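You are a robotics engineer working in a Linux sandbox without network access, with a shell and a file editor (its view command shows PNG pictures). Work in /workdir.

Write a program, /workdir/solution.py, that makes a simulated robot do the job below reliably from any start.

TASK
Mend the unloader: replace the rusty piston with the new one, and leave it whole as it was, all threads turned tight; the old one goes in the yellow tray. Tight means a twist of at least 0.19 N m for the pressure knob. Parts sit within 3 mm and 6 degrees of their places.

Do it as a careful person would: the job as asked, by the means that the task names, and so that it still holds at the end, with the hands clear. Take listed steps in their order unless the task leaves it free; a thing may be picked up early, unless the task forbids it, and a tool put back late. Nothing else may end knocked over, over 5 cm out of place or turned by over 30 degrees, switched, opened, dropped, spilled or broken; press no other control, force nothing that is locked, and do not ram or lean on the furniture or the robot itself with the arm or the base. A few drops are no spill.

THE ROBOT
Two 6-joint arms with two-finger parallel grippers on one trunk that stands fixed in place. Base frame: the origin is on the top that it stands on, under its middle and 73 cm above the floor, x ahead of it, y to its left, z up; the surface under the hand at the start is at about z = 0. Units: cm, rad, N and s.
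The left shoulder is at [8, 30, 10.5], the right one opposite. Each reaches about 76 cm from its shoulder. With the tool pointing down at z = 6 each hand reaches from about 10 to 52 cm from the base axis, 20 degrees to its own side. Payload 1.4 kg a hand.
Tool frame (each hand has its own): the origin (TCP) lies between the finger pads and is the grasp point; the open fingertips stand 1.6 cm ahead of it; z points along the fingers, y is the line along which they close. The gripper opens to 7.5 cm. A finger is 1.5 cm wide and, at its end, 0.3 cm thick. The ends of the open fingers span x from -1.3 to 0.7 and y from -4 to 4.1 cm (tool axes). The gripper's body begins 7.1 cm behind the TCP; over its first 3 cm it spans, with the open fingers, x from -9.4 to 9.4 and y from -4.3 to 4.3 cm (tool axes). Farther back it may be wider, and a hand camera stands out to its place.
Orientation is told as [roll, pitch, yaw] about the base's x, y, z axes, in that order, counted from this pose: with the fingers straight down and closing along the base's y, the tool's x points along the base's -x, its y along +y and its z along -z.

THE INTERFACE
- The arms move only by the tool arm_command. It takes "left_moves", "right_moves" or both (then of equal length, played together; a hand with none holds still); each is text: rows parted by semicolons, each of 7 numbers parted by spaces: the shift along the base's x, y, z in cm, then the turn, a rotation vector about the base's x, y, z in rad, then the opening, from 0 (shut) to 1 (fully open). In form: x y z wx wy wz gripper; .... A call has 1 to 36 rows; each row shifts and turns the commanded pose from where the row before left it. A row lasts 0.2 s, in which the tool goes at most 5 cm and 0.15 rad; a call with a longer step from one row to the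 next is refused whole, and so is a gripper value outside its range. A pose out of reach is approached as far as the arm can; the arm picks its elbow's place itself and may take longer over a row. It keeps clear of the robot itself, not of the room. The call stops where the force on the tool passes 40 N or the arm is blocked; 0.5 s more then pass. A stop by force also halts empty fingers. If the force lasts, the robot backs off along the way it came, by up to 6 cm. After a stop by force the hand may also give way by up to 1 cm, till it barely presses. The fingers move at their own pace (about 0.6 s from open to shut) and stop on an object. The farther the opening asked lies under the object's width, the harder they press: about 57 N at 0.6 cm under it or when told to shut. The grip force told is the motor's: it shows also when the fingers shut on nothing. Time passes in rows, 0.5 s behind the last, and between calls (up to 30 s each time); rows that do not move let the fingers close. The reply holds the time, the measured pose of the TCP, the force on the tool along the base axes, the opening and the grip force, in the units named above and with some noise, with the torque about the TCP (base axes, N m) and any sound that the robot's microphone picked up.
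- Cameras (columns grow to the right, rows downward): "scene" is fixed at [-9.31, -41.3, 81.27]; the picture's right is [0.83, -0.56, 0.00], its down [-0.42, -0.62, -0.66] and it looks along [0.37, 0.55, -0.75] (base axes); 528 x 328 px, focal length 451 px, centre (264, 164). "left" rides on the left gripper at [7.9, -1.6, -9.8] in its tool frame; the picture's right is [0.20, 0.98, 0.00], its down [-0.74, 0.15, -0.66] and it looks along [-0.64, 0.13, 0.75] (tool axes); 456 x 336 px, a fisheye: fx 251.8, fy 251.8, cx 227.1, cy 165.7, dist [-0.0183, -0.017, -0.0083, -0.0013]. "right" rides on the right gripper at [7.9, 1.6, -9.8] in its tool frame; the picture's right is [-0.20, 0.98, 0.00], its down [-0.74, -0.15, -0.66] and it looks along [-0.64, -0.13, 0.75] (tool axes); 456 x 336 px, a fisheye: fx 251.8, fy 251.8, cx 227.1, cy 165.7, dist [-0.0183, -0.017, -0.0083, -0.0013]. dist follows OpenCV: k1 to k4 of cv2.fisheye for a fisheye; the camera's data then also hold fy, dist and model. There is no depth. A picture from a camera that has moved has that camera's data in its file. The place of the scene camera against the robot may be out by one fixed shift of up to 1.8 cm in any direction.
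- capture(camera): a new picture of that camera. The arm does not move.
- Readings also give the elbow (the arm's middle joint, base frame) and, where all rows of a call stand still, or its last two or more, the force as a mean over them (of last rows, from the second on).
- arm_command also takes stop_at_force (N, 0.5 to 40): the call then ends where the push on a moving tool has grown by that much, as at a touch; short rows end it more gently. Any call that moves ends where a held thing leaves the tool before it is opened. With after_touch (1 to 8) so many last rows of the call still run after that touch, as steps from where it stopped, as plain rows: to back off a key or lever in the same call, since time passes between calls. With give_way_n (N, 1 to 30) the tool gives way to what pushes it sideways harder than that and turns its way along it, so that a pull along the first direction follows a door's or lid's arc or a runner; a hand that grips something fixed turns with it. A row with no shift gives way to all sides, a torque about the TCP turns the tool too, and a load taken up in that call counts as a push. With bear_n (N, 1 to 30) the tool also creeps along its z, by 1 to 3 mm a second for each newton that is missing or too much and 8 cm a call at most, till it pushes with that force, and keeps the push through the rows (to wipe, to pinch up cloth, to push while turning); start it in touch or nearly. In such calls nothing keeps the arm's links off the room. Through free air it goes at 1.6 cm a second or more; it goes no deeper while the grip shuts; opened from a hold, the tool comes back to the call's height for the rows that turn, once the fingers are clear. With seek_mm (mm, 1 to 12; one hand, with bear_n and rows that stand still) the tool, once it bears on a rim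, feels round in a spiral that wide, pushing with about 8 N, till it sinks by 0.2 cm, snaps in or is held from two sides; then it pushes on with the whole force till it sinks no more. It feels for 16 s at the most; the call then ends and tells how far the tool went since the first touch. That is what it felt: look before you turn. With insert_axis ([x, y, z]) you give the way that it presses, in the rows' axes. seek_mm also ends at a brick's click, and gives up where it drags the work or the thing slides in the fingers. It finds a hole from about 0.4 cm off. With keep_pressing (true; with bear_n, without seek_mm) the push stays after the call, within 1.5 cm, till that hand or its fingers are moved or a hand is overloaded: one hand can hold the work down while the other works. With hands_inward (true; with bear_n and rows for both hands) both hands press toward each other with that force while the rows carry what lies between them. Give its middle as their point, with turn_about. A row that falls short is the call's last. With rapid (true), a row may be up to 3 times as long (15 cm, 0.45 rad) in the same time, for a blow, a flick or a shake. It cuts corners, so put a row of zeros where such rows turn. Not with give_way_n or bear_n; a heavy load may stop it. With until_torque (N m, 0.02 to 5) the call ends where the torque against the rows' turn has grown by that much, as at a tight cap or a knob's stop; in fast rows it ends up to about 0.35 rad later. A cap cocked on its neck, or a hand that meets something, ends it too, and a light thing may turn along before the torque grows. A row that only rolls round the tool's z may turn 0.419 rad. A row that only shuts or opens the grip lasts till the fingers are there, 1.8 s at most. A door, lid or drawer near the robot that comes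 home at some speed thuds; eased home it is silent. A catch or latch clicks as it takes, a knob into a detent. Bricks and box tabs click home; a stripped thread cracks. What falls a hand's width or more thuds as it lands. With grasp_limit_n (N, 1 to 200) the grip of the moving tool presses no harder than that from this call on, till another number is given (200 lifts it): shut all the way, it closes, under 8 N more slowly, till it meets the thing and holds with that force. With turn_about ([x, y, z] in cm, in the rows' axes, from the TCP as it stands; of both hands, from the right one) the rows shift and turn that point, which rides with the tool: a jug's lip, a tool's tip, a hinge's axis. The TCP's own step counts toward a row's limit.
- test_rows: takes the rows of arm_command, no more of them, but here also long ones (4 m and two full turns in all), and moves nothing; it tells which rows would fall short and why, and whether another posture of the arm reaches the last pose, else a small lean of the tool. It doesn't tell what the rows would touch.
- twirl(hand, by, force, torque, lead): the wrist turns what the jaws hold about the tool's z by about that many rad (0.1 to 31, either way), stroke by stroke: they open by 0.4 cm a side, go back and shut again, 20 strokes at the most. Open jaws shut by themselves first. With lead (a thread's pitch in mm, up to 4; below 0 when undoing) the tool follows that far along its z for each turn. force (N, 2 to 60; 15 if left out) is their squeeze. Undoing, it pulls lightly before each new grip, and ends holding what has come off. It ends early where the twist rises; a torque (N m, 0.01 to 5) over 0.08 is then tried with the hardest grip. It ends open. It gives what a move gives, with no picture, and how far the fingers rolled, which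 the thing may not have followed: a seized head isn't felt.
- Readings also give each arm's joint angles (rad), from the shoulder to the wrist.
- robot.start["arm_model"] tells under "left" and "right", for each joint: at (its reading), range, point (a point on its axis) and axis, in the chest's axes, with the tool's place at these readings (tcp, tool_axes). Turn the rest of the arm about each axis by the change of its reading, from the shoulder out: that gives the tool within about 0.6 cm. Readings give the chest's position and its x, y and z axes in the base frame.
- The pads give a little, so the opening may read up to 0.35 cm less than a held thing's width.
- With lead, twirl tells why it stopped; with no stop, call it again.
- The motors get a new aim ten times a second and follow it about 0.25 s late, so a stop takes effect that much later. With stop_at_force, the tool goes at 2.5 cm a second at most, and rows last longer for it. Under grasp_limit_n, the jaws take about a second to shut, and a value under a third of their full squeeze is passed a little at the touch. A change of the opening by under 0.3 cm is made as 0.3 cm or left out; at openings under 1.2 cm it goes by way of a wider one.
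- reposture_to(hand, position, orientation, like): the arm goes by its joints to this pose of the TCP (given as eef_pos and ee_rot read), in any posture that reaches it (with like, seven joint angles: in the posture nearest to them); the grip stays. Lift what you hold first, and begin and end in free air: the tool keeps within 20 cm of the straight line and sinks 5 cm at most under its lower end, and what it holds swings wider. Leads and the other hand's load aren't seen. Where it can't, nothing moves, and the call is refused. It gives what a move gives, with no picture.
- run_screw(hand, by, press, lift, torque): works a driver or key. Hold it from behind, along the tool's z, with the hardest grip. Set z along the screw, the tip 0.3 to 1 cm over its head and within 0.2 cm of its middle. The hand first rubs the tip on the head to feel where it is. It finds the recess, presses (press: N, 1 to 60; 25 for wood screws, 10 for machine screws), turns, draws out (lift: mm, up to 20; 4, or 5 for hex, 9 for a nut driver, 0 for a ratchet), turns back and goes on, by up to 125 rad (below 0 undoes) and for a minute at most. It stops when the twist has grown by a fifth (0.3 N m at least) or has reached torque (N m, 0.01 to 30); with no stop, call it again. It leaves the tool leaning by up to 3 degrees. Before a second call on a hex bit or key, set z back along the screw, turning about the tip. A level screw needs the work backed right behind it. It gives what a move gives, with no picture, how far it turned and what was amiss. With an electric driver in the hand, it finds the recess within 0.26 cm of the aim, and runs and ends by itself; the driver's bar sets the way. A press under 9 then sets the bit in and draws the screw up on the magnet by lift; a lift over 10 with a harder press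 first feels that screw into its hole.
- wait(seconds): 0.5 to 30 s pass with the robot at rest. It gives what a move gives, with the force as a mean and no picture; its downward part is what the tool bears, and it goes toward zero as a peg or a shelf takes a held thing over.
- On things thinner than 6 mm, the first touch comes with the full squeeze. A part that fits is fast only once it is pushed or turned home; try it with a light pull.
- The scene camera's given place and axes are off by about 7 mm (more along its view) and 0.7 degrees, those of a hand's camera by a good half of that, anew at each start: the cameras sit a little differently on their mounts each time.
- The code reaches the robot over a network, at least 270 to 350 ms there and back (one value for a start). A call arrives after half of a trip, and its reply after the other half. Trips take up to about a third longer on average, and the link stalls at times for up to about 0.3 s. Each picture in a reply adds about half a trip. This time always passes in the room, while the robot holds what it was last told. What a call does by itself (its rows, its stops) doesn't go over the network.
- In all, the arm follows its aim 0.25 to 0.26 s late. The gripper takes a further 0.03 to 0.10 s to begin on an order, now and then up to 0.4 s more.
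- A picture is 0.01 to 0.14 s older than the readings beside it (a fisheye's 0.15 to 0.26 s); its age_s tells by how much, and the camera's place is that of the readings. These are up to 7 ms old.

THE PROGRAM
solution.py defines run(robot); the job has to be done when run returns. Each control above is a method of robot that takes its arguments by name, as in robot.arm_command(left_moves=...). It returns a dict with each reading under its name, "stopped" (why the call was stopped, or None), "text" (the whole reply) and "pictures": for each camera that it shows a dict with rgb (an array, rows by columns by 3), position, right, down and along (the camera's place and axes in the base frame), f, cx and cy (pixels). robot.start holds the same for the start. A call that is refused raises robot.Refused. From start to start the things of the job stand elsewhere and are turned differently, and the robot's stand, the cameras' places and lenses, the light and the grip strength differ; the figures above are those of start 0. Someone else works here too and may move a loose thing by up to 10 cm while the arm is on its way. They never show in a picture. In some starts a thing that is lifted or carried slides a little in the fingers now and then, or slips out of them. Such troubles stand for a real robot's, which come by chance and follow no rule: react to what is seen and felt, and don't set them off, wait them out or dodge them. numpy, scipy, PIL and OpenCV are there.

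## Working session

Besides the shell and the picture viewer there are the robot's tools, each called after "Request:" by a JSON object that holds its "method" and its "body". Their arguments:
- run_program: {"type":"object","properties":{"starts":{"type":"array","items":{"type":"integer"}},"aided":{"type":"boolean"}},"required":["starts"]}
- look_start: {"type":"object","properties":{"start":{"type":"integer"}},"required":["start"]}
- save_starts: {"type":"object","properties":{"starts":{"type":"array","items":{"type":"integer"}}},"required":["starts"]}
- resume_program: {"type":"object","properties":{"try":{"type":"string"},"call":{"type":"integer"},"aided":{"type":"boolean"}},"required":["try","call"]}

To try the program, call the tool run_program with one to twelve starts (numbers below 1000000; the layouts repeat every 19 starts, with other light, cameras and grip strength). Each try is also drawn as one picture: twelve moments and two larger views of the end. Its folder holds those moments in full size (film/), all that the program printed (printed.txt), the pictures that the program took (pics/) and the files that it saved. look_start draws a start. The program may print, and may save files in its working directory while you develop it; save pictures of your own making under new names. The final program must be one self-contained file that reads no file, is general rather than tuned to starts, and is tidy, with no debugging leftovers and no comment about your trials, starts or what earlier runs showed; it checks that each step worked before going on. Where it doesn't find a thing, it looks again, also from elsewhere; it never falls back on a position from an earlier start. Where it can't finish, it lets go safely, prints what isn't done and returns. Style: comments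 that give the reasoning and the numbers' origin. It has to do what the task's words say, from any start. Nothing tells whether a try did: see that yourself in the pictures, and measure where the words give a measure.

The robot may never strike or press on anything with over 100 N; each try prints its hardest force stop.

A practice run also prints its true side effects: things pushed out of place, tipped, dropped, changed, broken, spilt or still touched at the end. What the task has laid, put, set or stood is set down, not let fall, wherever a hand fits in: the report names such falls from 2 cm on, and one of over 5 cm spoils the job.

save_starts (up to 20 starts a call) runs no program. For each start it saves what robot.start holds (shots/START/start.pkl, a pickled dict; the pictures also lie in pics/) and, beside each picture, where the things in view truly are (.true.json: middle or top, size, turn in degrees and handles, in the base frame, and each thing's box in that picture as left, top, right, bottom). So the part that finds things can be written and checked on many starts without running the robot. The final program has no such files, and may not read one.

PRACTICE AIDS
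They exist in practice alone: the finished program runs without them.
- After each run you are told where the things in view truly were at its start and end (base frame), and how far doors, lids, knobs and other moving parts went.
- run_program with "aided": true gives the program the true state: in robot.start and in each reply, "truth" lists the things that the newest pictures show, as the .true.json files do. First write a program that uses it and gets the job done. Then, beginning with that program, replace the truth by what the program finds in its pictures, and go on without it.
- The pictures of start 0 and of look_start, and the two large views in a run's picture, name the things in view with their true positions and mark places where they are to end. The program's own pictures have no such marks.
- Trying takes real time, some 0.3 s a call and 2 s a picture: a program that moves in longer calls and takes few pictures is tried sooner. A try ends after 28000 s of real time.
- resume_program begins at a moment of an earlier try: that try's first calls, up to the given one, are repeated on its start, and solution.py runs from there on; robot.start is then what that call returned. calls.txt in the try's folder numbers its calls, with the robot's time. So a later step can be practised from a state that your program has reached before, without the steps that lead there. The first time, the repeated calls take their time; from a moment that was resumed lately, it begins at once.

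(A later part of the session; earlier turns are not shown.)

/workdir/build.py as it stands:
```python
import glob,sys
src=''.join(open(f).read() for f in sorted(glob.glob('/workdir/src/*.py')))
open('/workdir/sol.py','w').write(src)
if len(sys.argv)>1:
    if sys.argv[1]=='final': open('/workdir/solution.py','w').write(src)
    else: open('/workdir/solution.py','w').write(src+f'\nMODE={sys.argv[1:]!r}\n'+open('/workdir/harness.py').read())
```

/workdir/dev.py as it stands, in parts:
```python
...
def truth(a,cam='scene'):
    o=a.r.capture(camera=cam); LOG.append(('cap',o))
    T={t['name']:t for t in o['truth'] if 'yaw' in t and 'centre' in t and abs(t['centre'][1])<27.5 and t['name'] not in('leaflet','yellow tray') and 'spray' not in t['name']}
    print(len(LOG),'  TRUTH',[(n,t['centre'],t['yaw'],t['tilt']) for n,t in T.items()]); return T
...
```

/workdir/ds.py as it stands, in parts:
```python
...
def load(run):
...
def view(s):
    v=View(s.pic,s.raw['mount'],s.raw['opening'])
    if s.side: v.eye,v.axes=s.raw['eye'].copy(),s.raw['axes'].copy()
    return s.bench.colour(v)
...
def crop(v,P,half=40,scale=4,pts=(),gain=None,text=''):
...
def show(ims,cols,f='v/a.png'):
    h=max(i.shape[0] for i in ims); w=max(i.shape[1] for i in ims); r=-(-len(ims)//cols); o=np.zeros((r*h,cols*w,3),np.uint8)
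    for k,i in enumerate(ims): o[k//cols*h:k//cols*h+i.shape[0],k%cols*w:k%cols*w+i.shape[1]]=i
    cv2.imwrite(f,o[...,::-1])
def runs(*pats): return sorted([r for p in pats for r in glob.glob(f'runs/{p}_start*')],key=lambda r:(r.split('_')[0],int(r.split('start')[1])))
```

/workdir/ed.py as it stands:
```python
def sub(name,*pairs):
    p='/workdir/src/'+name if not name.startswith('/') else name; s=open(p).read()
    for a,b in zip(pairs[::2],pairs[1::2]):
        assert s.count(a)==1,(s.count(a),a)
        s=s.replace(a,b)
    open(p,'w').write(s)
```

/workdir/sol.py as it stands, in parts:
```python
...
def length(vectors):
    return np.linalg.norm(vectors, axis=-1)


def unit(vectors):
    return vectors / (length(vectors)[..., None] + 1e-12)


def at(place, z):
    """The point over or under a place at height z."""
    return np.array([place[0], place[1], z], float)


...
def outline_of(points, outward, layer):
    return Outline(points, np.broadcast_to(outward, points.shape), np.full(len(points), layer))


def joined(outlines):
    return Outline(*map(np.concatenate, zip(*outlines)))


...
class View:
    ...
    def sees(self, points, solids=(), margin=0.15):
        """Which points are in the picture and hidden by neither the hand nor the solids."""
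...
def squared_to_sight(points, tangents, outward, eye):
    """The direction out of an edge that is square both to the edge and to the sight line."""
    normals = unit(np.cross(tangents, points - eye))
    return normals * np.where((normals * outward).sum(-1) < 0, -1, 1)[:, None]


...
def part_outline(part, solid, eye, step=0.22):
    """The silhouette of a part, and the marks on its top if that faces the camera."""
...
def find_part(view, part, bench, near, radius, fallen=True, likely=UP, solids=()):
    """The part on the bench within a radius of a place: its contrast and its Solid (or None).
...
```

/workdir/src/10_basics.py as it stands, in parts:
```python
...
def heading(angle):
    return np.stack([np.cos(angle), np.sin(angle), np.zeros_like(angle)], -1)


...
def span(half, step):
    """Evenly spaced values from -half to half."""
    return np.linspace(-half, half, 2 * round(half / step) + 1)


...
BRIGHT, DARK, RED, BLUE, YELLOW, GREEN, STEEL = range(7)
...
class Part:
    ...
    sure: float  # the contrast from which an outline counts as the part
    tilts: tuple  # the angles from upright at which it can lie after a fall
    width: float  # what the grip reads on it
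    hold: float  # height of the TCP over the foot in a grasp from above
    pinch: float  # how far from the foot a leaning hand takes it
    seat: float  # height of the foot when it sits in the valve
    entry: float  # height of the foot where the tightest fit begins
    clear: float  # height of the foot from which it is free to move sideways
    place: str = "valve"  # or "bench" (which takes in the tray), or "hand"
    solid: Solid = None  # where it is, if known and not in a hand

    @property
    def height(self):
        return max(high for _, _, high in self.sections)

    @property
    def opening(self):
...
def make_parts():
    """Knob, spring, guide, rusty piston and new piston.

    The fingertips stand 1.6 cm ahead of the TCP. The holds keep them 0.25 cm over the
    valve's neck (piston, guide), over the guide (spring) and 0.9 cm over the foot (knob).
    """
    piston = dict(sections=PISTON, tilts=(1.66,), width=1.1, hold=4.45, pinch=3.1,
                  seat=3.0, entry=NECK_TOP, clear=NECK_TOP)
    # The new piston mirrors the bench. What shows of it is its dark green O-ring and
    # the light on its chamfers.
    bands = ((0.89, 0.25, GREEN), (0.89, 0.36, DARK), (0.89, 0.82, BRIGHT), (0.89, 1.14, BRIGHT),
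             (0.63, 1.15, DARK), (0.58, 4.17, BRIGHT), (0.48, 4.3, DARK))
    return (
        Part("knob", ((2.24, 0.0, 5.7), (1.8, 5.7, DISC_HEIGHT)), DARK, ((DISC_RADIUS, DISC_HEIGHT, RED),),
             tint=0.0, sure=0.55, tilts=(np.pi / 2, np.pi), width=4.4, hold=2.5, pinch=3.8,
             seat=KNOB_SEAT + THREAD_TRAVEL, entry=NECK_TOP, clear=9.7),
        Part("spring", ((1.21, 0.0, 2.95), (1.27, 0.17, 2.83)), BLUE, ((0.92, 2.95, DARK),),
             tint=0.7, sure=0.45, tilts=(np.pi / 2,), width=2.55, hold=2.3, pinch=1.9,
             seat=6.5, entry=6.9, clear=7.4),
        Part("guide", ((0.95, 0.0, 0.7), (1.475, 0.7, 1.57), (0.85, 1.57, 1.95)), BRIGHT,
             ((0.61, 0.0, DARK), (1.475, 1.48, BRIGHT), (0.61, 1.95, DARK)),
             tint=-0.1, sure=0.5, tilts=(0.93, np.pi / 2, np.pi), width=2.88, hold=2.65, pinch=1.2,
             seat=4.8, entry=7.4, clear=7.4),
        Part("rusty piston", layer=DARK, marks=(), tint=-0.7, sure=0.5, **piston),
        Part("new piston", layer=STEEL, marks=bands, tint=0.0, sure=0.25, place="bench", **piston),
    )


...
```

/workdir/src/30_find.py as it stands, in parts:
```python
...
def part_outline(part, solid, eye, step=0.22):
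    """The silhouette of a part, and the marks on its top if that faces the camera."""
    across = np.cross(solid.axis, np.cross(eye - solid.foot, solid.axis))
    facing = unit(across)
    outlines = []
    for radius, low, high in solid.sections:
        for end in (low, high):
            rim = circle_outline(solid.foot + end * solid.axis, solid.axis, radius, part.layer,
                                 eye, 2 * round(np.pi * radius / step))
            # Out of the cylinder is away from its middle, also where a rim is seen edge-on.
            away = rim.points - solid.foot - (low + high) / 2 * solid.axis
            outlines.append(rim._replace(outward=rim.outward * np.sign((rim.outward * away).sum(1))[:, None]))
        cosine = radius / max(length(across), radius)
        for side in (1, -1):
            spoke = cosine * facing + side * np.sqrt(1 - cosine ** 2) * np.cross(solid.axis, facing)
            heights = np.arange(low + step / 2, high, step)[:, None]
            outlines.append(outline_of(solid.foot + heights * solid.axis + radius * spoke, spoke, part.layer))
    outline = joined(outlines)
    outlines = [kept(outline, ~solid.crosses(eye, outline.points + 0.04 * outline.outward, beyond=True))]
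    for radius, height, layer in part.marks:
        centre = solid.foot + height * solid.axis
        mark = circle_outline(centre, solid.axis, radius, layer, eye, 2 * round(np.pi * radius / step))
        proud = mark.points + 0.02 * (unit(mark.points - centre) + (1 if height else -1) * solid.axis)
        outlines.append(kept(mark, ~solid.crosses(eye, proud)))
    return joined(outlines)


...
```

```bash
cd /workdir; cat > aft.py <<'E'
import sys,re
# compact trace after each DROP / recover
for d in sys.argv[1:]:
    print('==',d); on=False
    for l in open(d+'/out.txt'):
        l=l.rstrip()
        if 'DROP' in l or l.startswith('> recover'): on=True
        if l.startswith('> bring') and on: on=False; print(l)
        if on and (not l.startswith('   #') or '!!' in l) and not l.startswith(('  VALVEFIX','> lower','> wiggle','> rest','> locate')): print(l.replace('true-believed (tool axes)','').replace('array','').replace('np.float64','')[:150])
E
python aft.py runs/030_start21 runs/030_start27 runs/030_start22 | cut -c1-135 | head -150
```

```text
== runs/030_start21
  DROP drop=new:valve:0.9
> recover new piston #179 t324.6
  FOUND new piston #183 r28.0 0.42 (([27.4 , 13.72,  0.66]), 95)
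  PART new piston #183 [ 0.42 -0.12  0.14] tilt 96 believed 95 same at [27.4  13.72  0.66]
> take_from_bench new piston #183 t333.6
  GRASP new piston left spin 0.83 pitch 0.0 op 5.9
  FOUND new piston #186 r2.0 0.48 (([27.7 , 13.8 ,  0.61]), 95)
  PART new piston #186 [ 0.13 -0.22  0.2 ] tilt 96 believed 95 same at [27.7  13.8   0.61]
  FOUND spring #186 r6.0 0.99 (([25.59, 14.56,  1.42]), 0)
  FOUND new piston #188 r2.0 0.48 (([27.71, 13.73,  0.58]), 95)
  PART new piston #188 [ 0.11 -0.14  0.22] tilt 96 believed 95 same at [27.71 13.73  0.58]
  FOUND spring #188 r6.0 0.95 (([25.5 , 14.52,  1.5 ]), 0)
  FOUND new piston #191 r2.0 0.42 (([27.76, 13.52,  0.55]), 95)
  PART new piston #191 [0.07 0.07 0.25] tilt 96 believed 95 same at [27.76 13.52  0.55]
  HELD new piston #195  [-0.53 -0.02 -0.24] tilt 95 believed 94.7
  SLID new piston #195 [-0.08 -0.02 -0.45]
> insert left new piston #195 t362.9
> park left new piston #195 t362.9
  SPOT new piston (([26.88, 21.77,  0.  ]), (0.75)) pitch 0.00
  HELD new piston #199  [-0.4  -0.11  0.23] tilt 93 believed 95.6
  FOUND guide #199 r6.0 0.95 (([34.51, 18.91,  0.87]), 0)
  FOUND new piston #207 r2.0 0.42 (([27.07, 22.09,  0.49]), 95)
  PART new piston #207 [ 0.26 -0.    0.31] tilt 96 believed 95 same at [27.07 22.09  0.49]
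> take_from_bench new piston #207 t378.9
  GRASP new piston left spin 0.76 pitch 0.7 op 4.4
  FOUND new piston #210 r2.0 0.41 (([27.34, 22.03,  0.77]), 95)
  PART new piston #210 [-0.01  0.06  0.03] tilt 96 believed 95 same at [27.34 22.03  0.77]
  FOUND guide #210 r6.0 0.65 (([34.94, 18.79,  1.08]), 0)
  FOUND new piston #212 r2.0 0.41 (([27.14, 22.03,  0.86]), 95)
  PART new piston #212 [ 0.18  0.06 -0.05] tilt 96 believed 95 same at [27.14 22.03  0.86]
  FOUND new piston #215 r2.0 0.35 (([28.33, 23.67,  0.66]), 95)
  PART new piston #215 [-1.   -1.63  0.14] tilt 96 believed 95 CHANGED at [28.33 23.67  0.66]
> take_from_bench new piston #215 t390.7
  GRASP new piston left spin -0.19 pitch 0.0 op 4.4
  FOUND new piston #218 r2.0 0.36 (([27.24, 22.58,  0.75]), 95)
  PART new piston #218 [-0.01 -0.52  0.05] tilt 96 believed 95 CHANGED at [27.24 22.58  0.75]
> take_from_bench new piston #218 t396.4
  GRASP new piston left spin 0.27 pitch 0.0 op 4.4
  FOUND new piston #221 r2.0 0.35 (([26.92, 22.65,  0.53]), 95)
  FOUND new piston #221 r12.0 0.39 (([24.7 , 12.05,  0.68]), 95)
  PART new piston #221 [ 2.54 10.02  0.12] tilt 96 believed 95 CHANGED at [24.7  12.05  0.68]
> take_from_bench new piston #221 t400.3
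  GRASP new piston left spin -0.81 pitch 0.0 op 7.0
  FOUND new piston #224 r2.0 0.26 (([23.41, 10.96,  0.77]), 95)
  FOUND new piston #224 r12.0 0.26 (([20.18,  9.59,  0.85]), 95)
  PART new piston #224 [ 7.09 12.52 -0.05] tilt 96 believed 95 CHANGED at [20.18  9.59  0.85]
> take_from_bench new piston #224 t412.7
  GRASP new piston left spin 0.42 pitch 0.0 op 6.9
  FOUND new piston #227 r2.0 0.25 None
  FOUND new piston #227 r12.0 0.27 (([24.36, 10.74,  0.75]), 95)
  PART new piston #227 [ 2.9  11.37  0.06] tilt 96 believed 95 CHANGED at [24.36 10.74  0.75]
> take_from_bench new piston #227 t423.5
  GRASP new piston left spin -1.08 pitch 0.0 op 6.9
  FOUND new piston #230 r2.0 0.29 (([22.77, 10.1 ,  0.78]), 95)
  FOUND new piston #230 r12.0 0.35 (([18.01,  3.15,  0.79]), 95)
  PART new piston #230 [ 9.29 18.96  0.01] tilt 96 believed 95 CHANGED at [18.01  3.15  0.79]
> take_from_bench new piston #230 t434.8
  GRASP new piston left spin -0.35 pitch 0.0 op 5.9
  FOUND new piston #233 r2.0 0.25 None
  FOUND new piston #233 r12.0 0.27 (([27.06, -0.05,  1.2 ]), 95)
  PART new piston #233 [ 0.24 22.16 -0.39] tilt 96 believed 95 CHANGED at [27.06 -0.05  1.2 ]
> take_from_bench new piston #233 t444.9
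  GRASP new piston None
Stopped: no hand can get at the new piston. Not done: new piston to the valve, guide to the valve, spring to the valve, knob to the val
> withdraw  #233 t444.9
END
cpu 72 t 457.6 calls 234
== runs/030_start27
  DROP drop=new:valve:0.9
> recover new piston #190 t336.4
  FOUND new piston #194 r28.0 0.25 None
  FOUND new piston #197 r28.0 0.25 None
  FOUND new piston #200 r28.0 0.27 (([20.87,  1.13,  0.73]), 95)
  FOUND new piston #203 r28.0 0.39 (([22.74, -1.15,  0.76]), 95)
  PART new piston #203 [-1.34  1.06  0.05] tilt 96 believed 95 same at [22.74 -1.15  0.76]
> take_from_bench new piston #203 t393.6
  GRASP new piston left spin -1.81 pitch 0.0 op 7.0
  FOUND new piston #208 r2.0 0.33 (([21.23, -0.13,  0.73]), 95)
  FOUND new piston #208 r12.0 0.42 (([21.  ,  0.25,  0.75]), 95)
  PART new piston #208 [ 0.41 -0.34  0.06] tilt 96 believed 95 CHANGED at [21.    0.25  0.75]
> take_from_bench new piston #208 t419.9
  GRASP new piston None
Stopped: no hand can get at the new piston. Not done: new piston to the valve, guide to the valve, spring to the valve, knob to the val
> withdraw  #208 t419.9
END
cpu 81 t 436.9 calls 210
== runs/030_start22
  DROP drop=spring:valve:0.9
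> recover spring #248 t407.1
  FOUND spring #252 r28.0 0.79 (([29.92,  7.53,  0.79]), 90)
  PART spring #252 [-0.31 -0.06  0.51] tilt 90 believed 90 same at [29.92  7.53  0.79]
> take_from_bench spring #252 t414.0
  GRASP spring right spin 1.72 pitch 0.0 op 5.6
  FOUND spring #256 r2.0 0.70 (([29.51,  7.93,  1.45]), 90)
  PART spring #256 [ 0.09 -0.47 -0.15] tilt 90 believed 90 same at [29.51  7.93  1.45]
  FOUND spring #258 r2.0 0.63 (([29.41,  7.98,  1.46]), 90)
  FOUND spring #258 r12.0 0.63 (([29.41,  7.98,  1.46]), 90)
  PART spring #258 [ 0.19 -0.51 -0.16] tilt 90 believed 90 same at [29.41  7.98  1.46]
  FOUND spring #261 r2.0 0.55 (([29.4 ,  7.98,  1.44]), 90)
  PART spring #261 [ 0.21 -0.51 -0.14] tilt 90 believed 90 same at [29.4   7.98  1.44]
  HELD spring #268  [0.46 0.39 0.14] tilt 91 believed 90.6
> insert right spring #268 t454.7
> park right spring #268 t454.7
  SPOT spring (([25.46, -2.43,  0.  ]), (-0.15)) pitch 0.00
  HELD spring #275  [0.07 0.33 0.01] tilt 89 believed 89.8
  FOUND spring #283 r2.0 0.91 (([25.67, -2.2 ,  1.24]), 90)
  PART spring #283 [-0.2   0.07  0.06] tilt 90 believed 90 same at [25.67 -2.2   1.24]
> take_from_bench spring #283 t473.8
  GRASP spring right spin 1.43 pitch 0.7 op 5.1
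  FOUND spring #286 r2.0 0.72 (([25.53, -2.15,  1.32]), 90)
  PART spring #286 [ 0.12 -0.16 -0.02] tilt 90 believed 90 CHANGED at [25.53 -2.15  1.32]
> take_from_bench spring #286 t479.7
  GRASP spring left spin 0.25 pitch 0.0 op 5.1
  FOUND spring #290 r2.0 0.90 (([25.53, -2.52,  1.1 ]), 90)
  PART spring #290 [0.12 0.21 0.2 ] tilt 90 believed 90 same at [25.53 -2.52  1.1 ]
  FOUND spring #292 r2.0 0.73 (([25.49, -2.53,  1.13]), 90)
  PART spring #292 [0.15 0.22 0.17] tilt 90 believed 90 same at [25.49 -2.53  1.13]
  FOUND spring #295 r2.0 0.50 (([25.5 , -2.53,  1.18]), 90)
  PART spring #295 [0.14 0.23 0.12] tilt 90 believed 90 same at [25.5  -2.53  1.18]
  HELD spring #298  [ 0.02  0.27 -0.11] tilt 91 believed 89.1
> insert left spring #298 t504.1
> park left spring #298 t504.1
  SPOT spring (([25.46, -2.43,  0.  ]), (1.05)) pitch -0.01
  HELD spring #312  [-0.02  0.03 -0.18] tilt 90 believed 89.8
  FOUND spring #321 r2.0 0.99 (([25.57, -2.69,  1.07]), 90)
  PART spring #321 [0.01 0.17 0.23] tilt 90 believed 90 same at [25.57 -2.69  1.07]
> take_from_bench spring #321 t525.6
  GRASP spring left spin 1.05 pitch 0.7 op 5.1
  FOUND spring #324 r2.0 0.72 (([25.75, -2.81,  1.38]), 90)
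  PART spring #324 [-0.42  0.29 -0.08] tilt 90 believed 90 CHANGED at [25.75 -2.81  1.38]
> take_from_bench spring #324 t530.0
  GRASP spring left spin 1.03 pitch 0.0 op 5.1
  FOUND spring #327 r2.0 0.99 (([25.58, -2.6 ,  0.95]), 90)
  PART spring #327 [-0.25  0.08  0.35] tilt 90 believed 90 same at [25.58 -2.6   0.95]
  FOUND spring #329 r2.0 0.99 (([25.54, -2.66,  1.06]), 90)
  PART spring #329 [-0.21  0.14  0.24] tilt 90 believed 90 same at [25.54 -2.66  1.06]
  FOUND spring #336 r2.0 0.97 (([25.51, -2.61,  1.01]), 90)
  PART spring #336 [-0.18  0.09  0.29] tilt 90 believed 90 same at [25.51 -2.61  1.01]
  HELD spring #344  [ 0.12  0.08 -0.18] tilt 93 believed 93.0
> insert left spring #344 t554.8
> park left spring #344 t554.8
  SPOT spring (([25.46, -2.43,  0.  ]), (0.45)) pitch 0.00
  HELD spring #348  [ 0.18  0.13 -0.09] tilt 93 believed 92.5
  FOUND rusty piston #348 r6.0 0.59 (([20.07,  0.54,  2.12]), 0)
  FOUND spring #357 r2.0 0.97 (([25.03, -2.15,  0.93]), 90)
  PART spring #357 [-0.17  0.3   0.37] tilt 90 believed 90 same at [25.03 -2.15  0.93]
> take_from_bench spring #357 t571.7
  GRASP spring right spin 1.60 pitch 0.7 op 5.1
  FOUND spring #361 r2.0 0.72 (([24.76, -1.82,  1.32]), 90)
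```

```bash
cd /workdir && cat > t42.py <<'E'
from ds import *
ims=[]
for r in runs('030','029'):
    for s in load(r):
        t=s.truth.get('new piston')
        if t and t[1]>80 and s.side and s.load is None:
            v=view(s)
            if v.sees(t[0][None])[0] and length(t[0]-v.eye)<30: ims.append(crop(v,t[0],40,2,gain=130/np.median(v.rgb),text=f'{r[-2:]} #{s.n} d{length(t[0]-v.eye):.0f}'))
print(len(ims)); show(ims[:56],8)
E
python t42.py
```

```text
36
```

View /workdir/v/a.png

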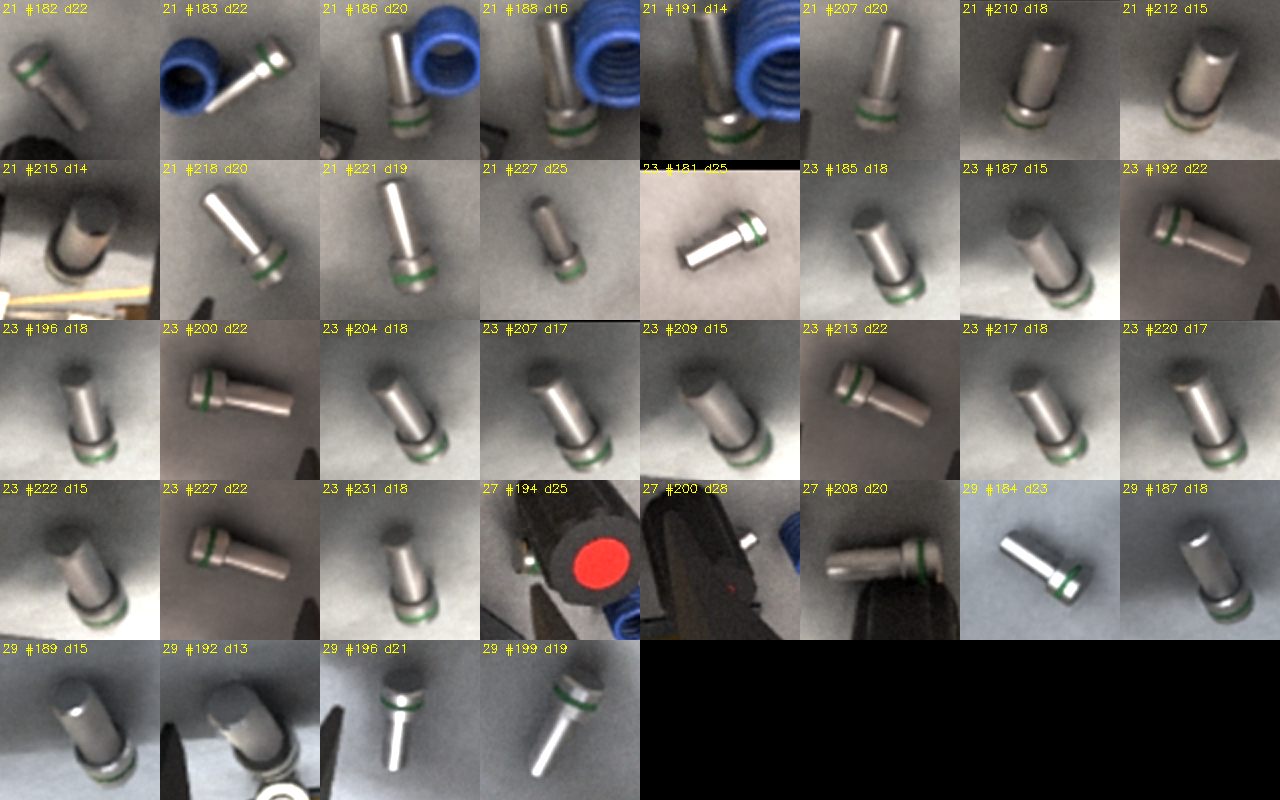

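```bash
cd /workdir && python aft.py runs/030_start29 runs/030_start25 runs/030_start26 runs/030_start28 | grep -v "^  FOUND" | cut -c1-125 | head -170; python aft.py runs/030_start23 | grep -v FOUND | sed -n 8,26p | cut -c1-125
```

```text
== runs/030_start29
  DROP drop=guide:bench:0.9
> recover guide #134 t249.0
  PART guide #138 [-0.13  0.02 -0.3 ] tilt 50 believed 53 same at [24.74 -6.53  1.55]
> bring rusty piston tray #138 t258.9
  DROP drop=new:valve:0.9
> recover new piston #180 t341.3
  PART new piston #184 [ 0.56 -0.32  0.08] tilt 96 believed 95 same at [  9.74 -12.5    0.73]
> take_from_bench new piston #184 t347.6
  GRASP new piston right spin -0.90 pitch 0.7 op 4.4
  PART new piston #187 [-0.26 -0.42 -0.26] tilt 96 believed 95 same at [ 10.55 -12.39   1.06]
  PART new piston #189 [-0.72 -0.64 -0.1 ] tilt 96 believed 95 same at [ 11.01 -12.17   0.91]
  PART new piston #192 [-2.8  -1.34  0.1 ] tilt 96 believed 95 CHANGED at [ 13.01 -11.52   0.71]
> take_from_bench new piston #192 t370.3
  GRASP new piston left spin -1.27 pitch 0.0 op 4.4
  PART new piston #196 [ 0.75 -1.11  0.07] tilt 96 believed 95 CHANGED at [  9.54 -11.76   0.73]
> take_from_bench new piston #196 t384.6
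  GRASP new piston left spin -0.92 pitch 0.0 op 7.0
  PART new piston #199 [0.45 0.65 0.14] tilt 96 believed 95 CHANGED at [  9.84 -13.46   0.66]
> take_from_bench new piston #199 t394.3
  GRASP new piston left spin -0.98 pitch 0.0 op 4.4
   #201 t401.9 l n6 [8.52, -13.93, 9.9] [0.045, -0.047, -2.473] F[0.4, 3.9, -1.1] Tz0.03 op4.33  !! [('left hand out of reach
Planning anew: the left hand has no clear way to [  9.1 -14.1   9.1].
> take_from_bench new piston #201 t401.9
  GRASP new piston left spin -0.98 pitch 0.0 op 4.4
   #203 t403.7 l n6 [8.55, -13.95, 9.92] [0.047, -0.047, -2.473] F[-0.6, 2.0, -1.5] Tz0.02 op4.33  !! [('left hand out of rea
Planning anew: the left hand has no clear way to [  9.1 -14.1   9.1].
> take_from_bench new piston #203 t403.7
  GRASP new piston left spin -0.98 pitch 0.0 op 4.4
   #205 t405.4 l n6 [8.55, -13.95, 9.92] [0.047, -0.047, -2.473] F[-0.2, 2.1, -1.3] Tz0.03 op4.33  !! [('left hand out of rea
Planning anew: the left hand has no clear way to [  9.1 -14.1   9.1].
> take_from_bench new piston #205 t405.4
  GRASP new piston left spin -0.98 pitch 0.0 op 4.4
   #207 t407.2 l n6 [8.55, -13.96, 9.92] [0.047, -0.047, -2.473] F[-0.6, 3.2, 0.2] Tz0.0 op4.33  !! [('left hand out of reach
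Planning anew: the left hand has no clear way to [  9.1 -14.1   9.1].
> take_from_bench new piston #207 t407.2
  GRASP new piston left spin -0.98 pitch 0.0 op 4.4
   #209 t409.0 l n6 [8.54, -13.96, 9.92] [0.047, -0.047, -2.473] F[0.7, 1.7, -0.9] Tz0.01 op4.33  !! [('left hand out of reac
Planning anew: the left hand has no clear way to [  9.1 -14.1   9.1].
> take_from_bench new piston #209 t409.0
  GRASP new piston left spin -0.98 pitch 0.0 op 4.4
   #211 t410.8 l n6 [8.54, -13.96, 9.92] [0.047, -0.047, -2.475] F[0.4, 1.6, -0.4] Tz0.02 op4.33  !! [('left hand out of reac
Planning anew: the left hand has no clear way to [  9.1 -14.1   9.1].
> take_from_bench new piston #211 t410.8
  GRASP new piston left spin -0.98 pitch 0.0 op 4.4
   #213 t412.6 l n6 [8.54, -13.97, 9.92] [0.047, -0.047, -2.475] F[-0.3, 2.8, -0.8] Tz0.01 op4.33  !! [('left hand out of rea
Planning anew: the left hand has no clear way to [  9.1 -14.1   9.1].
> take_from_bench new piston #213 t412.6
  GRASP new piston left spin -0.98 pitch 0.0 op 4.4
   #215 t414.4 l n6 [8.54, -13.97, 9.92] [0.047, -0.049, -2.475] F[-0.3, 2.0, -1.7] Tz0.04 op4.33  !! [('left hand out of rea
Planning anew: the left hand has no clear way to [  9.1 -14.1   9.1].
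Stopped: the new piston does not get to the valve. Not done: new piston to the valve, guide to the valve, spring to the valve
> withdraw  #215 t414.4
END
cpu 68 t 422.1 calls 216
== runs/030_start25
  DROP drop=rusty:tray:0.9
> recover rusty piston #161 t289.1
  PART rusty piston #165 [ 0.27 -0.05  0.88] tilt 57 believed 95 same at [12.46 -8.62  1.42]
> bring new piston valve #165 t295.7
  DROP drop=guide:valve:0.9
> recover guide #216 t370.3
  PART guide #220 [0.07 0.08 0.06] tilt 0 believed 0 same at [25.53 -8.58  0.97]
> take_from_bench guide #220 t376.9
  GRASP guide left spin -1.35 pitch 0.0 op 4.3
  PART guide #224 [ 0.19 -0.05 -0.2 ] tilt 0 believed 0 same at [25.41 -8.46  1.23]
  PART guide #226 [ 0.2   0.02 -0.16] tilt 0 believed 0 same at [25.41 -8.52  1.18]
  PART guide #230 [ 0.2   0.02 -0.2 ] tilt 0 believed 0 same at [25.4  -8.52  1.22]
  HELD guide #235  [0.13 0.08 0.15] tilt 1 believed 0.6
> insert left guide #235 t421.9
> park left guide #235 t421.9
  SPOT guide (([20.7 ,  3.65,  0.  ]), (-1.35)) pitch -0.00
  HELD guide #239  [-0.21 -0.01  0.24] tilt 0 believed 0.3
  PART guide #247 [-0.18 -0.15 -0.21] tilt 0 believed 0 same at [20.58  3.64  1.23]
> take_from_bench guide #247 t437.7
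  GRASP guide right spin 0.00 pitch 0.0 op 5.6
  PART guide #251 [-0.04 -0.1  -0.25] tilt 0 believed 0 same at [20.44  3.59  1.27]
  PART guide #253 [-0.08 -0.12 -0.24] tilt 0 believed 0 same at [20.48  3.61  1.26]
  PART guide #257 [ 0.03 -0.19 -0.21] tilt 0 believed 0 same at [20.37  3.69  1.23]
  HELD guide #262  [ 0.14 -0.05  0.19] tilt 0 believed 0.4
> insert right guide #262 t466.0
  HELD guide #265  [-0.06  0.12  0.05] tilt 0 believed 0.6
  HELD guide #268  [-0.03  0.11 -0.07] tilt 0 believed 0.0
  INVALVE guide #288 0.97 [ 0.   -0.08  4.8 ]
> bring spring valve #288 t496.2
== runs/030_start26
  DROP drop=spring:bench:0.9
> recover spring #109 t228.7
  PART spring #113 [-0.27  0.14 -0.1 ] tilt 0 believed 0 same at [31.02  0.55  1.58]
> bring guide bench #113 t237.3
  DROP drop=knob:valve:0.9
> recover knob #266 t451.9
  PART knob #273 [-0.07 -0.04 -0.03] tilt 90 believed 90 same at [22.83 13.94  2.33]
> take_from_bench knob #273 t472.2
  GRASP knob left spin -1.23 pitch -0.5 op 7.1
  PART knob #276 [-0.03  0.1  -0.36] tilt 90 believed 90 same at [22.79 13.81  2.66]
  PART knob #278 [ 0.04  0.14 -0.34] tilt 90 believed 90 same at [22.72 13.77  2.64]
  PART knob #281 [ 0.04  0.25 -0.22] tilt 90 believed 90 same at [22.71 13.66  2.52]
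  HELD knob #286  [0.06 0.02 0.29] tilt 90 believed 90.1
> insert left knob #286 t497.3
> park left knob #286 t497.3
  SPOT knob (([19.25, 12.19,  0.  ]), (-1.05)) pitch 0.85
  HELD knob #290  [ 0.08 -0.01 -0.1 ] tilt 13 believed 12.0
  PART knob #299 [0.06 0.13 0.  ] tilt 0 believed 0 same at [19.89 12.45  2.97]
> take_from_bench knob #299 t515.6
  GRASP knob left spin -1.05 pitch 0.0 op 7.1
  PART knob #302 [-0.07  0.22 -0.03] tilt 0 believed 0 same at [20.02 12.37  3.  ]
  PART knob #304 [-0.12  0.2  -0.04] tilt 0 believed 0 same at [20.07 12.39  3.01]
  PART knob #307 [-0.12  0.2  -0.04] tilt 0 believed 0 same at [20.07 12.39  3.01]
  HELD knob #310  [ 0.18 -0.01  0.04] tilt 1 believed 0.5
> insert left knob #310 t530.2
  HELD knob #312  [-0.05 -0.03 -0.26] tilt 1 believed 0.7
  HELD knob #315  [-0.01  0.02 -0.1 ] tilt 0 believed 0.3
> screw_on left #324 t555.7
  INVALVE knob #372 0.88 [0.  0.  4.2]
> withdraw  #372 t653.7
END
cpu 58 t 658.4 calls 373
== runs/030_start28
  DROP drop=knob:bench:0.9
> recover knob #88 t199.1
  PART knob #119 [ 0.2   0.17 -0.  ] tilt 90 believed 90 same at [18.94 14.9   2.3 ]
> bring spring bench #119 t312.6
  DROP drop=guide:valve:0.9
> recover guide #238 t481.1
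  PART guide #242 [ 0.04 -0.19  0.27] tilt 50 believed 0 same at [23.8  12.88  0.95]
> take_from_bench guide #242 t487.1
  GRASP guide left spin 0.15 pitch 0.0 op 5.6
  PART guide #245 [ 0.11 -0.06 -0.06] tilt 50 believed 53 CHANGED at [23.77 12.71  1.32]
> take_from_bench guide #245 t504.9
  GRASP guide left spin 0.11 pitch 0.3 op 5.6
  PART guide #248 [ 0.14 -0.07 -0.36] tilt 50 believed 53 same at [23.75 12.73  1.62]
> recover guide #250 t511.3
  PART guide #254 [ 0.   -0.13 -0.07] tilt 50 believed 53 same at [23.88 12.79  1.33]
> take_from_bench guide #254 t527.2
  GRASP guide left spin 0.01 pitch 0.0 op 5.6
  PART guide #257 [ 0.14 -0.12 -0.27] tilt 50 believed 53 same at [23.75 12.78  1.52]
  PART guide #259 [ 0.14 -0.02 -0.05] tilt 50 believed 53 same at [23.75 12.68  1.31]
  PART guide #261 [ 0.06 -0.06 -0.02] tilt 50 believed 53 same at [23.83 12.73  1.27]
  HELD guide #264  [-0.07  0.05  0.01] tilt 50 believed 50.7
> insert left guide #264 t553.9
> park left guide #264 t553.9
  SPOT guide (([26.64, 24.74,  0.  ]), (-1.05)) pitch -0.68
  HELD guide #268  [-0.32 -0.06 -0.01] tilt 13 believed 13.0
  PART guide #276 [ 0.07 -0.27 -0.14] tilt 0 believed 0 same at [26.67 24.87  1.17]
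> take_from_bench guide #276 t571.8
  GRASP guide left spin -1.05 pitch 0.0 op 5.6
  PART guide #279 [-0.   -0.25  0.11] tilt 0 believed 0 same at [26.74 24.84  0.91]
  PART guide #281 [ 0.   -0.18  0.14] tilt 0 believed 0 same at [26.74 24.78  0.88]
  PART guide #283 [ 0.01 -0.06  0.21] tilt 0 believed 0 same at [26.72 24.66  0.82]
  HELD guide #288  [-0.06  0.05 -0.14] tilt 0 believed 0.3
> insert left guide #288 t587.7
  HELD guide #291  [ 0.03 -0.02  0.03] tilt 1 believed 0.1
  HELD guide #293  [-0.06 -0.05  0.06] tilt 1 believed 0.2
  INVALVE guide #308 0.64 [0.   0.08 4.8 ]
> bring spring valve #308 t612.6
  PART new piston #181 [-0.01  0.08  0.  ] tilt 96 believed 95 same at [ 7.87 12.41  0.8 ]
> take_from_bench new piston #181 t342.2
  GRASP new piston right spin 0.93 pitch 0.7 op 4.4
  PART new piston #185 [ 0.74 -0.47 -0.19] tilt 96 believed 95 same at [ 7.13 12.96  1.  ]
  PART new piston #187 [ 0.49 -1.73 -0.1 ] tilt 96 believed 95 CHANGED at [ 7.4  14.15  0.9 ]
> take_from_bench new piston #187 t370.2
  GRASP new piston left spin -0.42 pitch 0.0 op 4.4
  PART new piston #192 [-0.62 -0.39 -0.08] tilt 96 believed 95 CHANGED at [ 8.48 12.88  0.89]
> take_from_bench new piston #192 t386.9
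  GRASP new piston right spin 1.07 pitch 0.7 op 4.4
  PART new piston #196 [ 0.21 -1.66  0.03] tilt 96 believed 95 CHANGED at [ 7.67 14.08  0.78]
> take_from_bench new piston #196 t407.3
  GRASP new piston left spin -0.64 pitch 0.0 op 4.4
  PART new piston #200 [-0.28 -0.    0.32] tilt 96 believed 95 CHANGED at [ 8.15 12.5   0.48]
> take_from_bench new piston #200 t423.0
  GRASP new piston right spin 0.86 pitch 0.7 op 4.4
  PART new piston #204 [ 1.11 -0.68  0.01] tilt 96 believed 95 CHANGED at [ 6.76 13.17  0.8 ]
> take_from_bench new piston #204 t443.8
  GRASP new piston right spin 0.86 pitch 0.7 op 4.4
```

```bash
cd /workdir && grep -h "out of reach" runs/030_start*/out.txt | sed 's/.*!!//' | cut -c1-250 | sort | uniq -c; python - <<'E'
import pickle
L=pickle.load(open('runs/030_start29/log.pkl','rb'))['log']
for n in (197,200,202): print(n,L[n][0],L[n][2]['text'][:300])
print(L[201][2]['left_joint angles'],L[0][2]['arm_model']['left']['range'])
E
python aft.py runs/030_start28 | head -40 | cut -c1-120; grep -n "knob" runs/030_start28/out.txt | sed -n 40,100p | grep -v FOUND | cut -c1-130
```

```text
      1  [('left hand out of reach, approached as far as the arm can', 'row 3 (row 3: the arm would meet the other arm; short by 0.8 cm and 0.017 rad)')]
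      5  [('left hand out of reach, approached as far as the arm can', 'row 3 (row 3: the arm would meet the other arm; short by 0.9 cm and 0.035 rad)')]
      2  [('left hand out of reach, approached as far as the arm can', 'row 3 (row 3: the arm would meet the other arm; short by 1.0 cm and 0.035 rad)')]
197 test_rows every row is in reach
200 test_rows left hand would fall short: row 1, 3 (row 1: the arm would meet the other arm; short by 0.6 cm and 0.017 rad; no clear posture reaches the last pose from here; it does with the tool turned by [-0.419, -0.314, 0.017] rad about the base axes)
202 test_rows left hand would fall short: row 1, 3 (row 1: the arm would meet the other arm; short by 1.2 cm and 0.035 rad; no clear posture reaches the last pose from here; it does with the tool turned by [-0.419, -0.314, 0.017] rad about the base axes)
[1.588, 0.764, 0.0, 0.866, 1.447, 1.564, -0.883] [[-2.58309, 3.01942], [-1.53589, 2.05949], [0.0, 0.0], [0.03491, 3.05433], [-1.53589, 1.53589], [0.03491, 3.10669], [-2.05949, 2.05949]]
== runs/030_start28
  DROP drop=knob:bench:0.9
> recover knob #88 t199.1
  FOUND knob #92 r28.0 0.79 (([18.97, 14.82,  2.32]), 90)
  FOUND knob #95 r28.0 0.55 None
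  FOUND knob #98 r28.0 0.55 None
  FOUND knob #101 r28.0 0.55 None
  FOUND knob #104 r28.0 0.70 (([19.08, 15.08,  2.37]), 90)
  FOUND knob #107 r28.0 0.55 None
  FOUND knob #110 r28.0 0.55 None
  FOUND knob #113 r28.0 0.71 (([18.98, 15.59,  2.02]), 90)
  FOUND knob #116 r28.0 0.70 (([20.52, 15.45,  2.14]), 90)
  FOUND knob #119 r28.0 0.85 (([18.94, 14.9 ,  2.3 ]), 90)
  PART knob #119 [ 0.2   0.17 -0.  ] tilt 90 believed 90 same at [18.94 14.9   2.3 ]
> bring spring bench #119 t312.6
  DROP drop=guide:valve:0.9
> recover guide #238 t481.1
  FOUND guide #242 r28.0 0.83 (([23.8 , 12.88,  0.95]), 0)
  PART guide #242 [ 0.04 -0.19  0.27] tilt 50 believed 0 same at [23.8  12.88  0.95]
> take_from_bench guide #242 t487.1
  GRASP guide left spin 0.15 pitch 0.0 op 5.6
  FOUND guide #245 r2.0 0.84 (([23.77, 12.71,  1.32]), 53)
  PART guide #245 [ 0.11 -0.06 -0.06] tilt 50 believed 53 CHANGED at [23.77 12.71  1.32]
> take_from_bench guide #245 t504.9
  GRASP guide left spin 0.11 pitch 0.3 op 5.6
  FOUND guide #248 r2.0 0.81 (([23.75, 12.73,  1.62]), 53)
  PART guide #248 [ 0.14 -0.07 -0.36] tilt 50 believed 53 same at [23.75 12.73  1.62]
  FOUND guide #250 r2.0 0.50 None
  FOUND guide #250 r12.0 0.50 None
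> recover guide #250 t511.3
  FOUND guide #254 r28.0 0.83 (([23.88, 12.79,  1.33]), 53)
  PART guide #254 [ 0.   -0.13 -0.07] tilt 50 believed 53 same at [23.88 12.79  1.33]
> take_from_bench guide #254 t527.2
  GRASP guide left spin 0.01 pitch 0.0 op 5.6
  FOUND guide #257 r2.0 0.99 (([23.75, 12.78,  1.52]), 53)
  PART guide #257 [ 0.14 -0.12 -0.27] tilt 50 believed 53 same at [23.75 12.78  1.52]
  FOUND guide #259 r2.0 0.91 (([23.75, 12.68,  1.31]), 53)
  PART guide #259 [ 0.14 -0.02 -0.05] tilt 50 believed 53 same at [23.75 12.68  1.31]
  FOUND guide #261 r2.0 0.82 (([23.83, 12.73,  1.27]), 53)
  PART guide #261 [ 0.06 -0.06 -0.02] tilt 50 believed 53 same at [23.83 12.73  1.27]
424:> take_from_bench knob #361 t686.9
425:  GRASP knob left spin 1.80 pitch 0.0 op 7.1
428:  PART knob #364 [-0.05  0.07  0.04] tilt 0 believed 0 same at [20.09 12.23  2.94]
431:  PART knob #366 [-0.03  0.07  0.04] tilt 0 believed 0 same at [20.06 12.23  2.94]
434:  PART knob #368 [0.05 0.13 0.05] tilt 0 believed 0 same at [19.99 12.17  2.93]
438:  HELD knob #372 true-believed (tool axes) [ 0.03  0.02 -0.03] tilt 0 believed 0.4
439:> insert left knob #372 t700.1
441:  HELD knob #374 true-believed (tool axes) [ 0.    0.03 -0.13] tilt 0 believed 0.3
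444:  HELD knob #376 true-believed (tool axes) [-0.03  0.04  0.03] tilt 0 believed 0.3
447:> lower_in left knob #377 t709.8
508:  INVALVE knob #435 0.95 [0.  0.  4.4]
```

```bash
cd /workdir && cat > t43.py <<'E'
from ds import *
ims=[]
for r in runs('030','029'):
    for s in load(r):
        t=s.truth.get('new piston')
        if t and t[1]>80 and s.side and s.load is None:
            v=view(s); p=s.parts['new piston']
            if v.sees(t[0][None])[0] and length(t[0]-v.eye)<30 and unit(v.eye-t[0])[2]>.5:
                sc,so=find_part(v,p,s.bench,at(t[0],0),2.)
                ims.append(crop(v,t[0],36,3,[part_outline(p,so,v.eye).points] if so else [],gain=130/np.median(v.rgb),text=f'{r[-2:]} #{s.n} {sc:.2f} {so and np.round(so.middle-t[0],1)}'))
print(len(ims)); show(ims[:24],6)
E
python t43.py
```

```text
29
```

View /workdir/v/a.png

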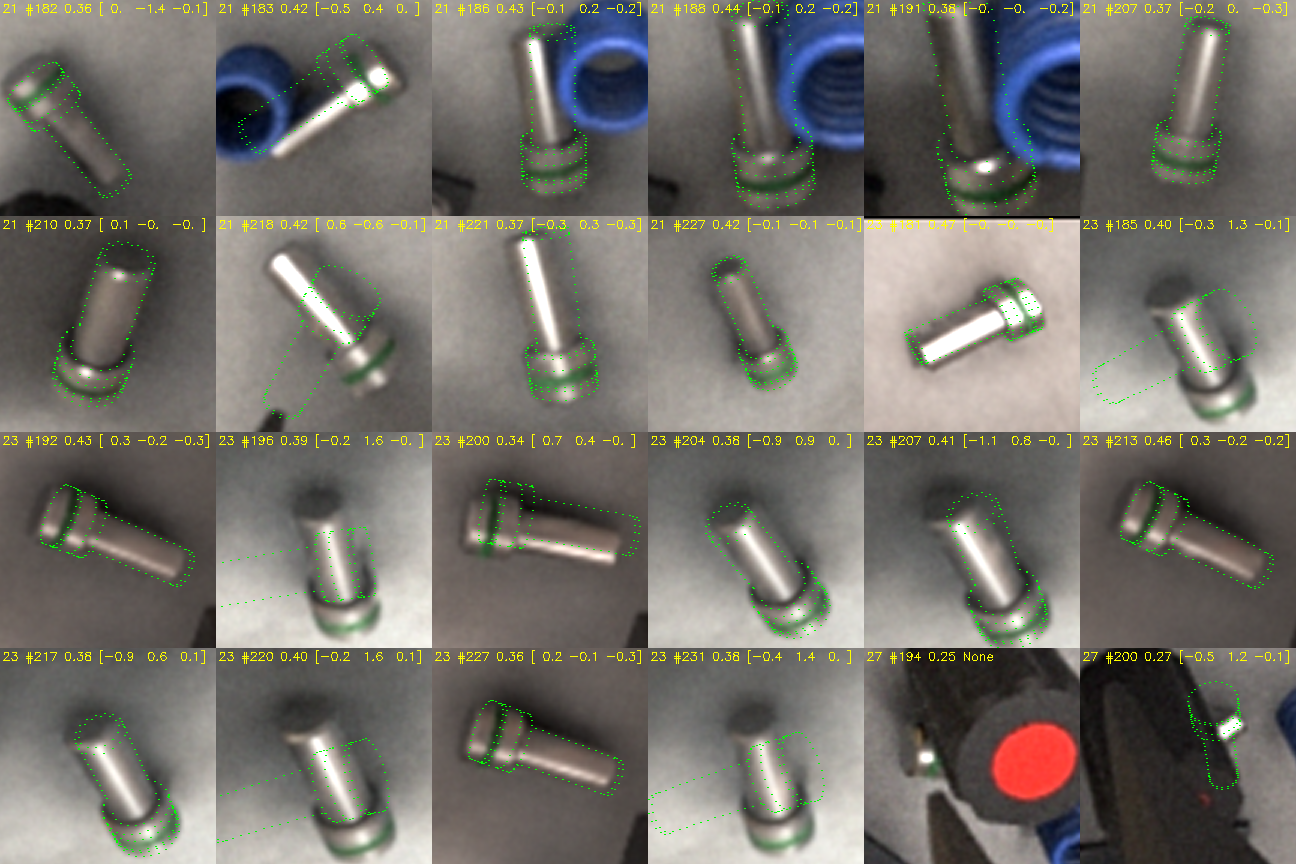

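```bash
cd /workdir && python - <<'E'
from ed import sub
sub('10_basics.py','''    place: str = "valve"''','''    band: tuple = None  # a green ring round it: radius, from, to
    reversible: bool = False  # both ends are alike
    place: str = "valve"''','''seat=6.5, entry=6.9, clear=7.4),''','''seat=6.5, entry=6.9, clear=7.4, reversible=True),''',
'''        Part("new piston", layer=STEEL, marks=bands, tint=0.0, sure=0.25, place="bench", **piston),
''','''        Part("new piston", layer=STEEL, marks=glints, tint=0.0, sure=0.25, band=(0.89, 0.36, 0.72),
             place="bench", **piston),
''','''    bands = ((0.89, 0.25, GREEN), (0.89, 0.36, DARK), (0.89, 0.82, BRIGHT), (0.89, 1.14, BRIGHT),
             (0.63''','''    glints = ((0.89, 0.25, GREEN), (0.89, 0.36, DARK), (0.89, 0.82, BRIGHT), (0.89, 1.14, BRIGHT),
              (0.63''')
sub('30_find.py','''    for radius, height, layer in part.marks:
        centre = solid.foot + height * solid.axis
''','''    if part.band and solid.tilt > 0.5:  # the light falls on it otherwise, but its ring shows well
        radius, low, high = part.band
        spokes = heading(span(1.3, step / 3)) @ [facing, np.cross(solid.axis, facing), solid.axis]
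        for end, outward in ((low, -solid.axis), (high, solid.axis)):
            points = solid.foot + end * solid.axis + radius * spokes
            normals = squared_to_sight(points, np.cross(solid.axis, spokes), outward, eye)
            outlines.append(outline_of(points, normals, GREEN))
        return joined(outlines)
    for radius, height, layer in part.marks:
        centre = solid.foot + height * solid.axis
''')
E
python build.py; python t43.py
```

```text
29
```

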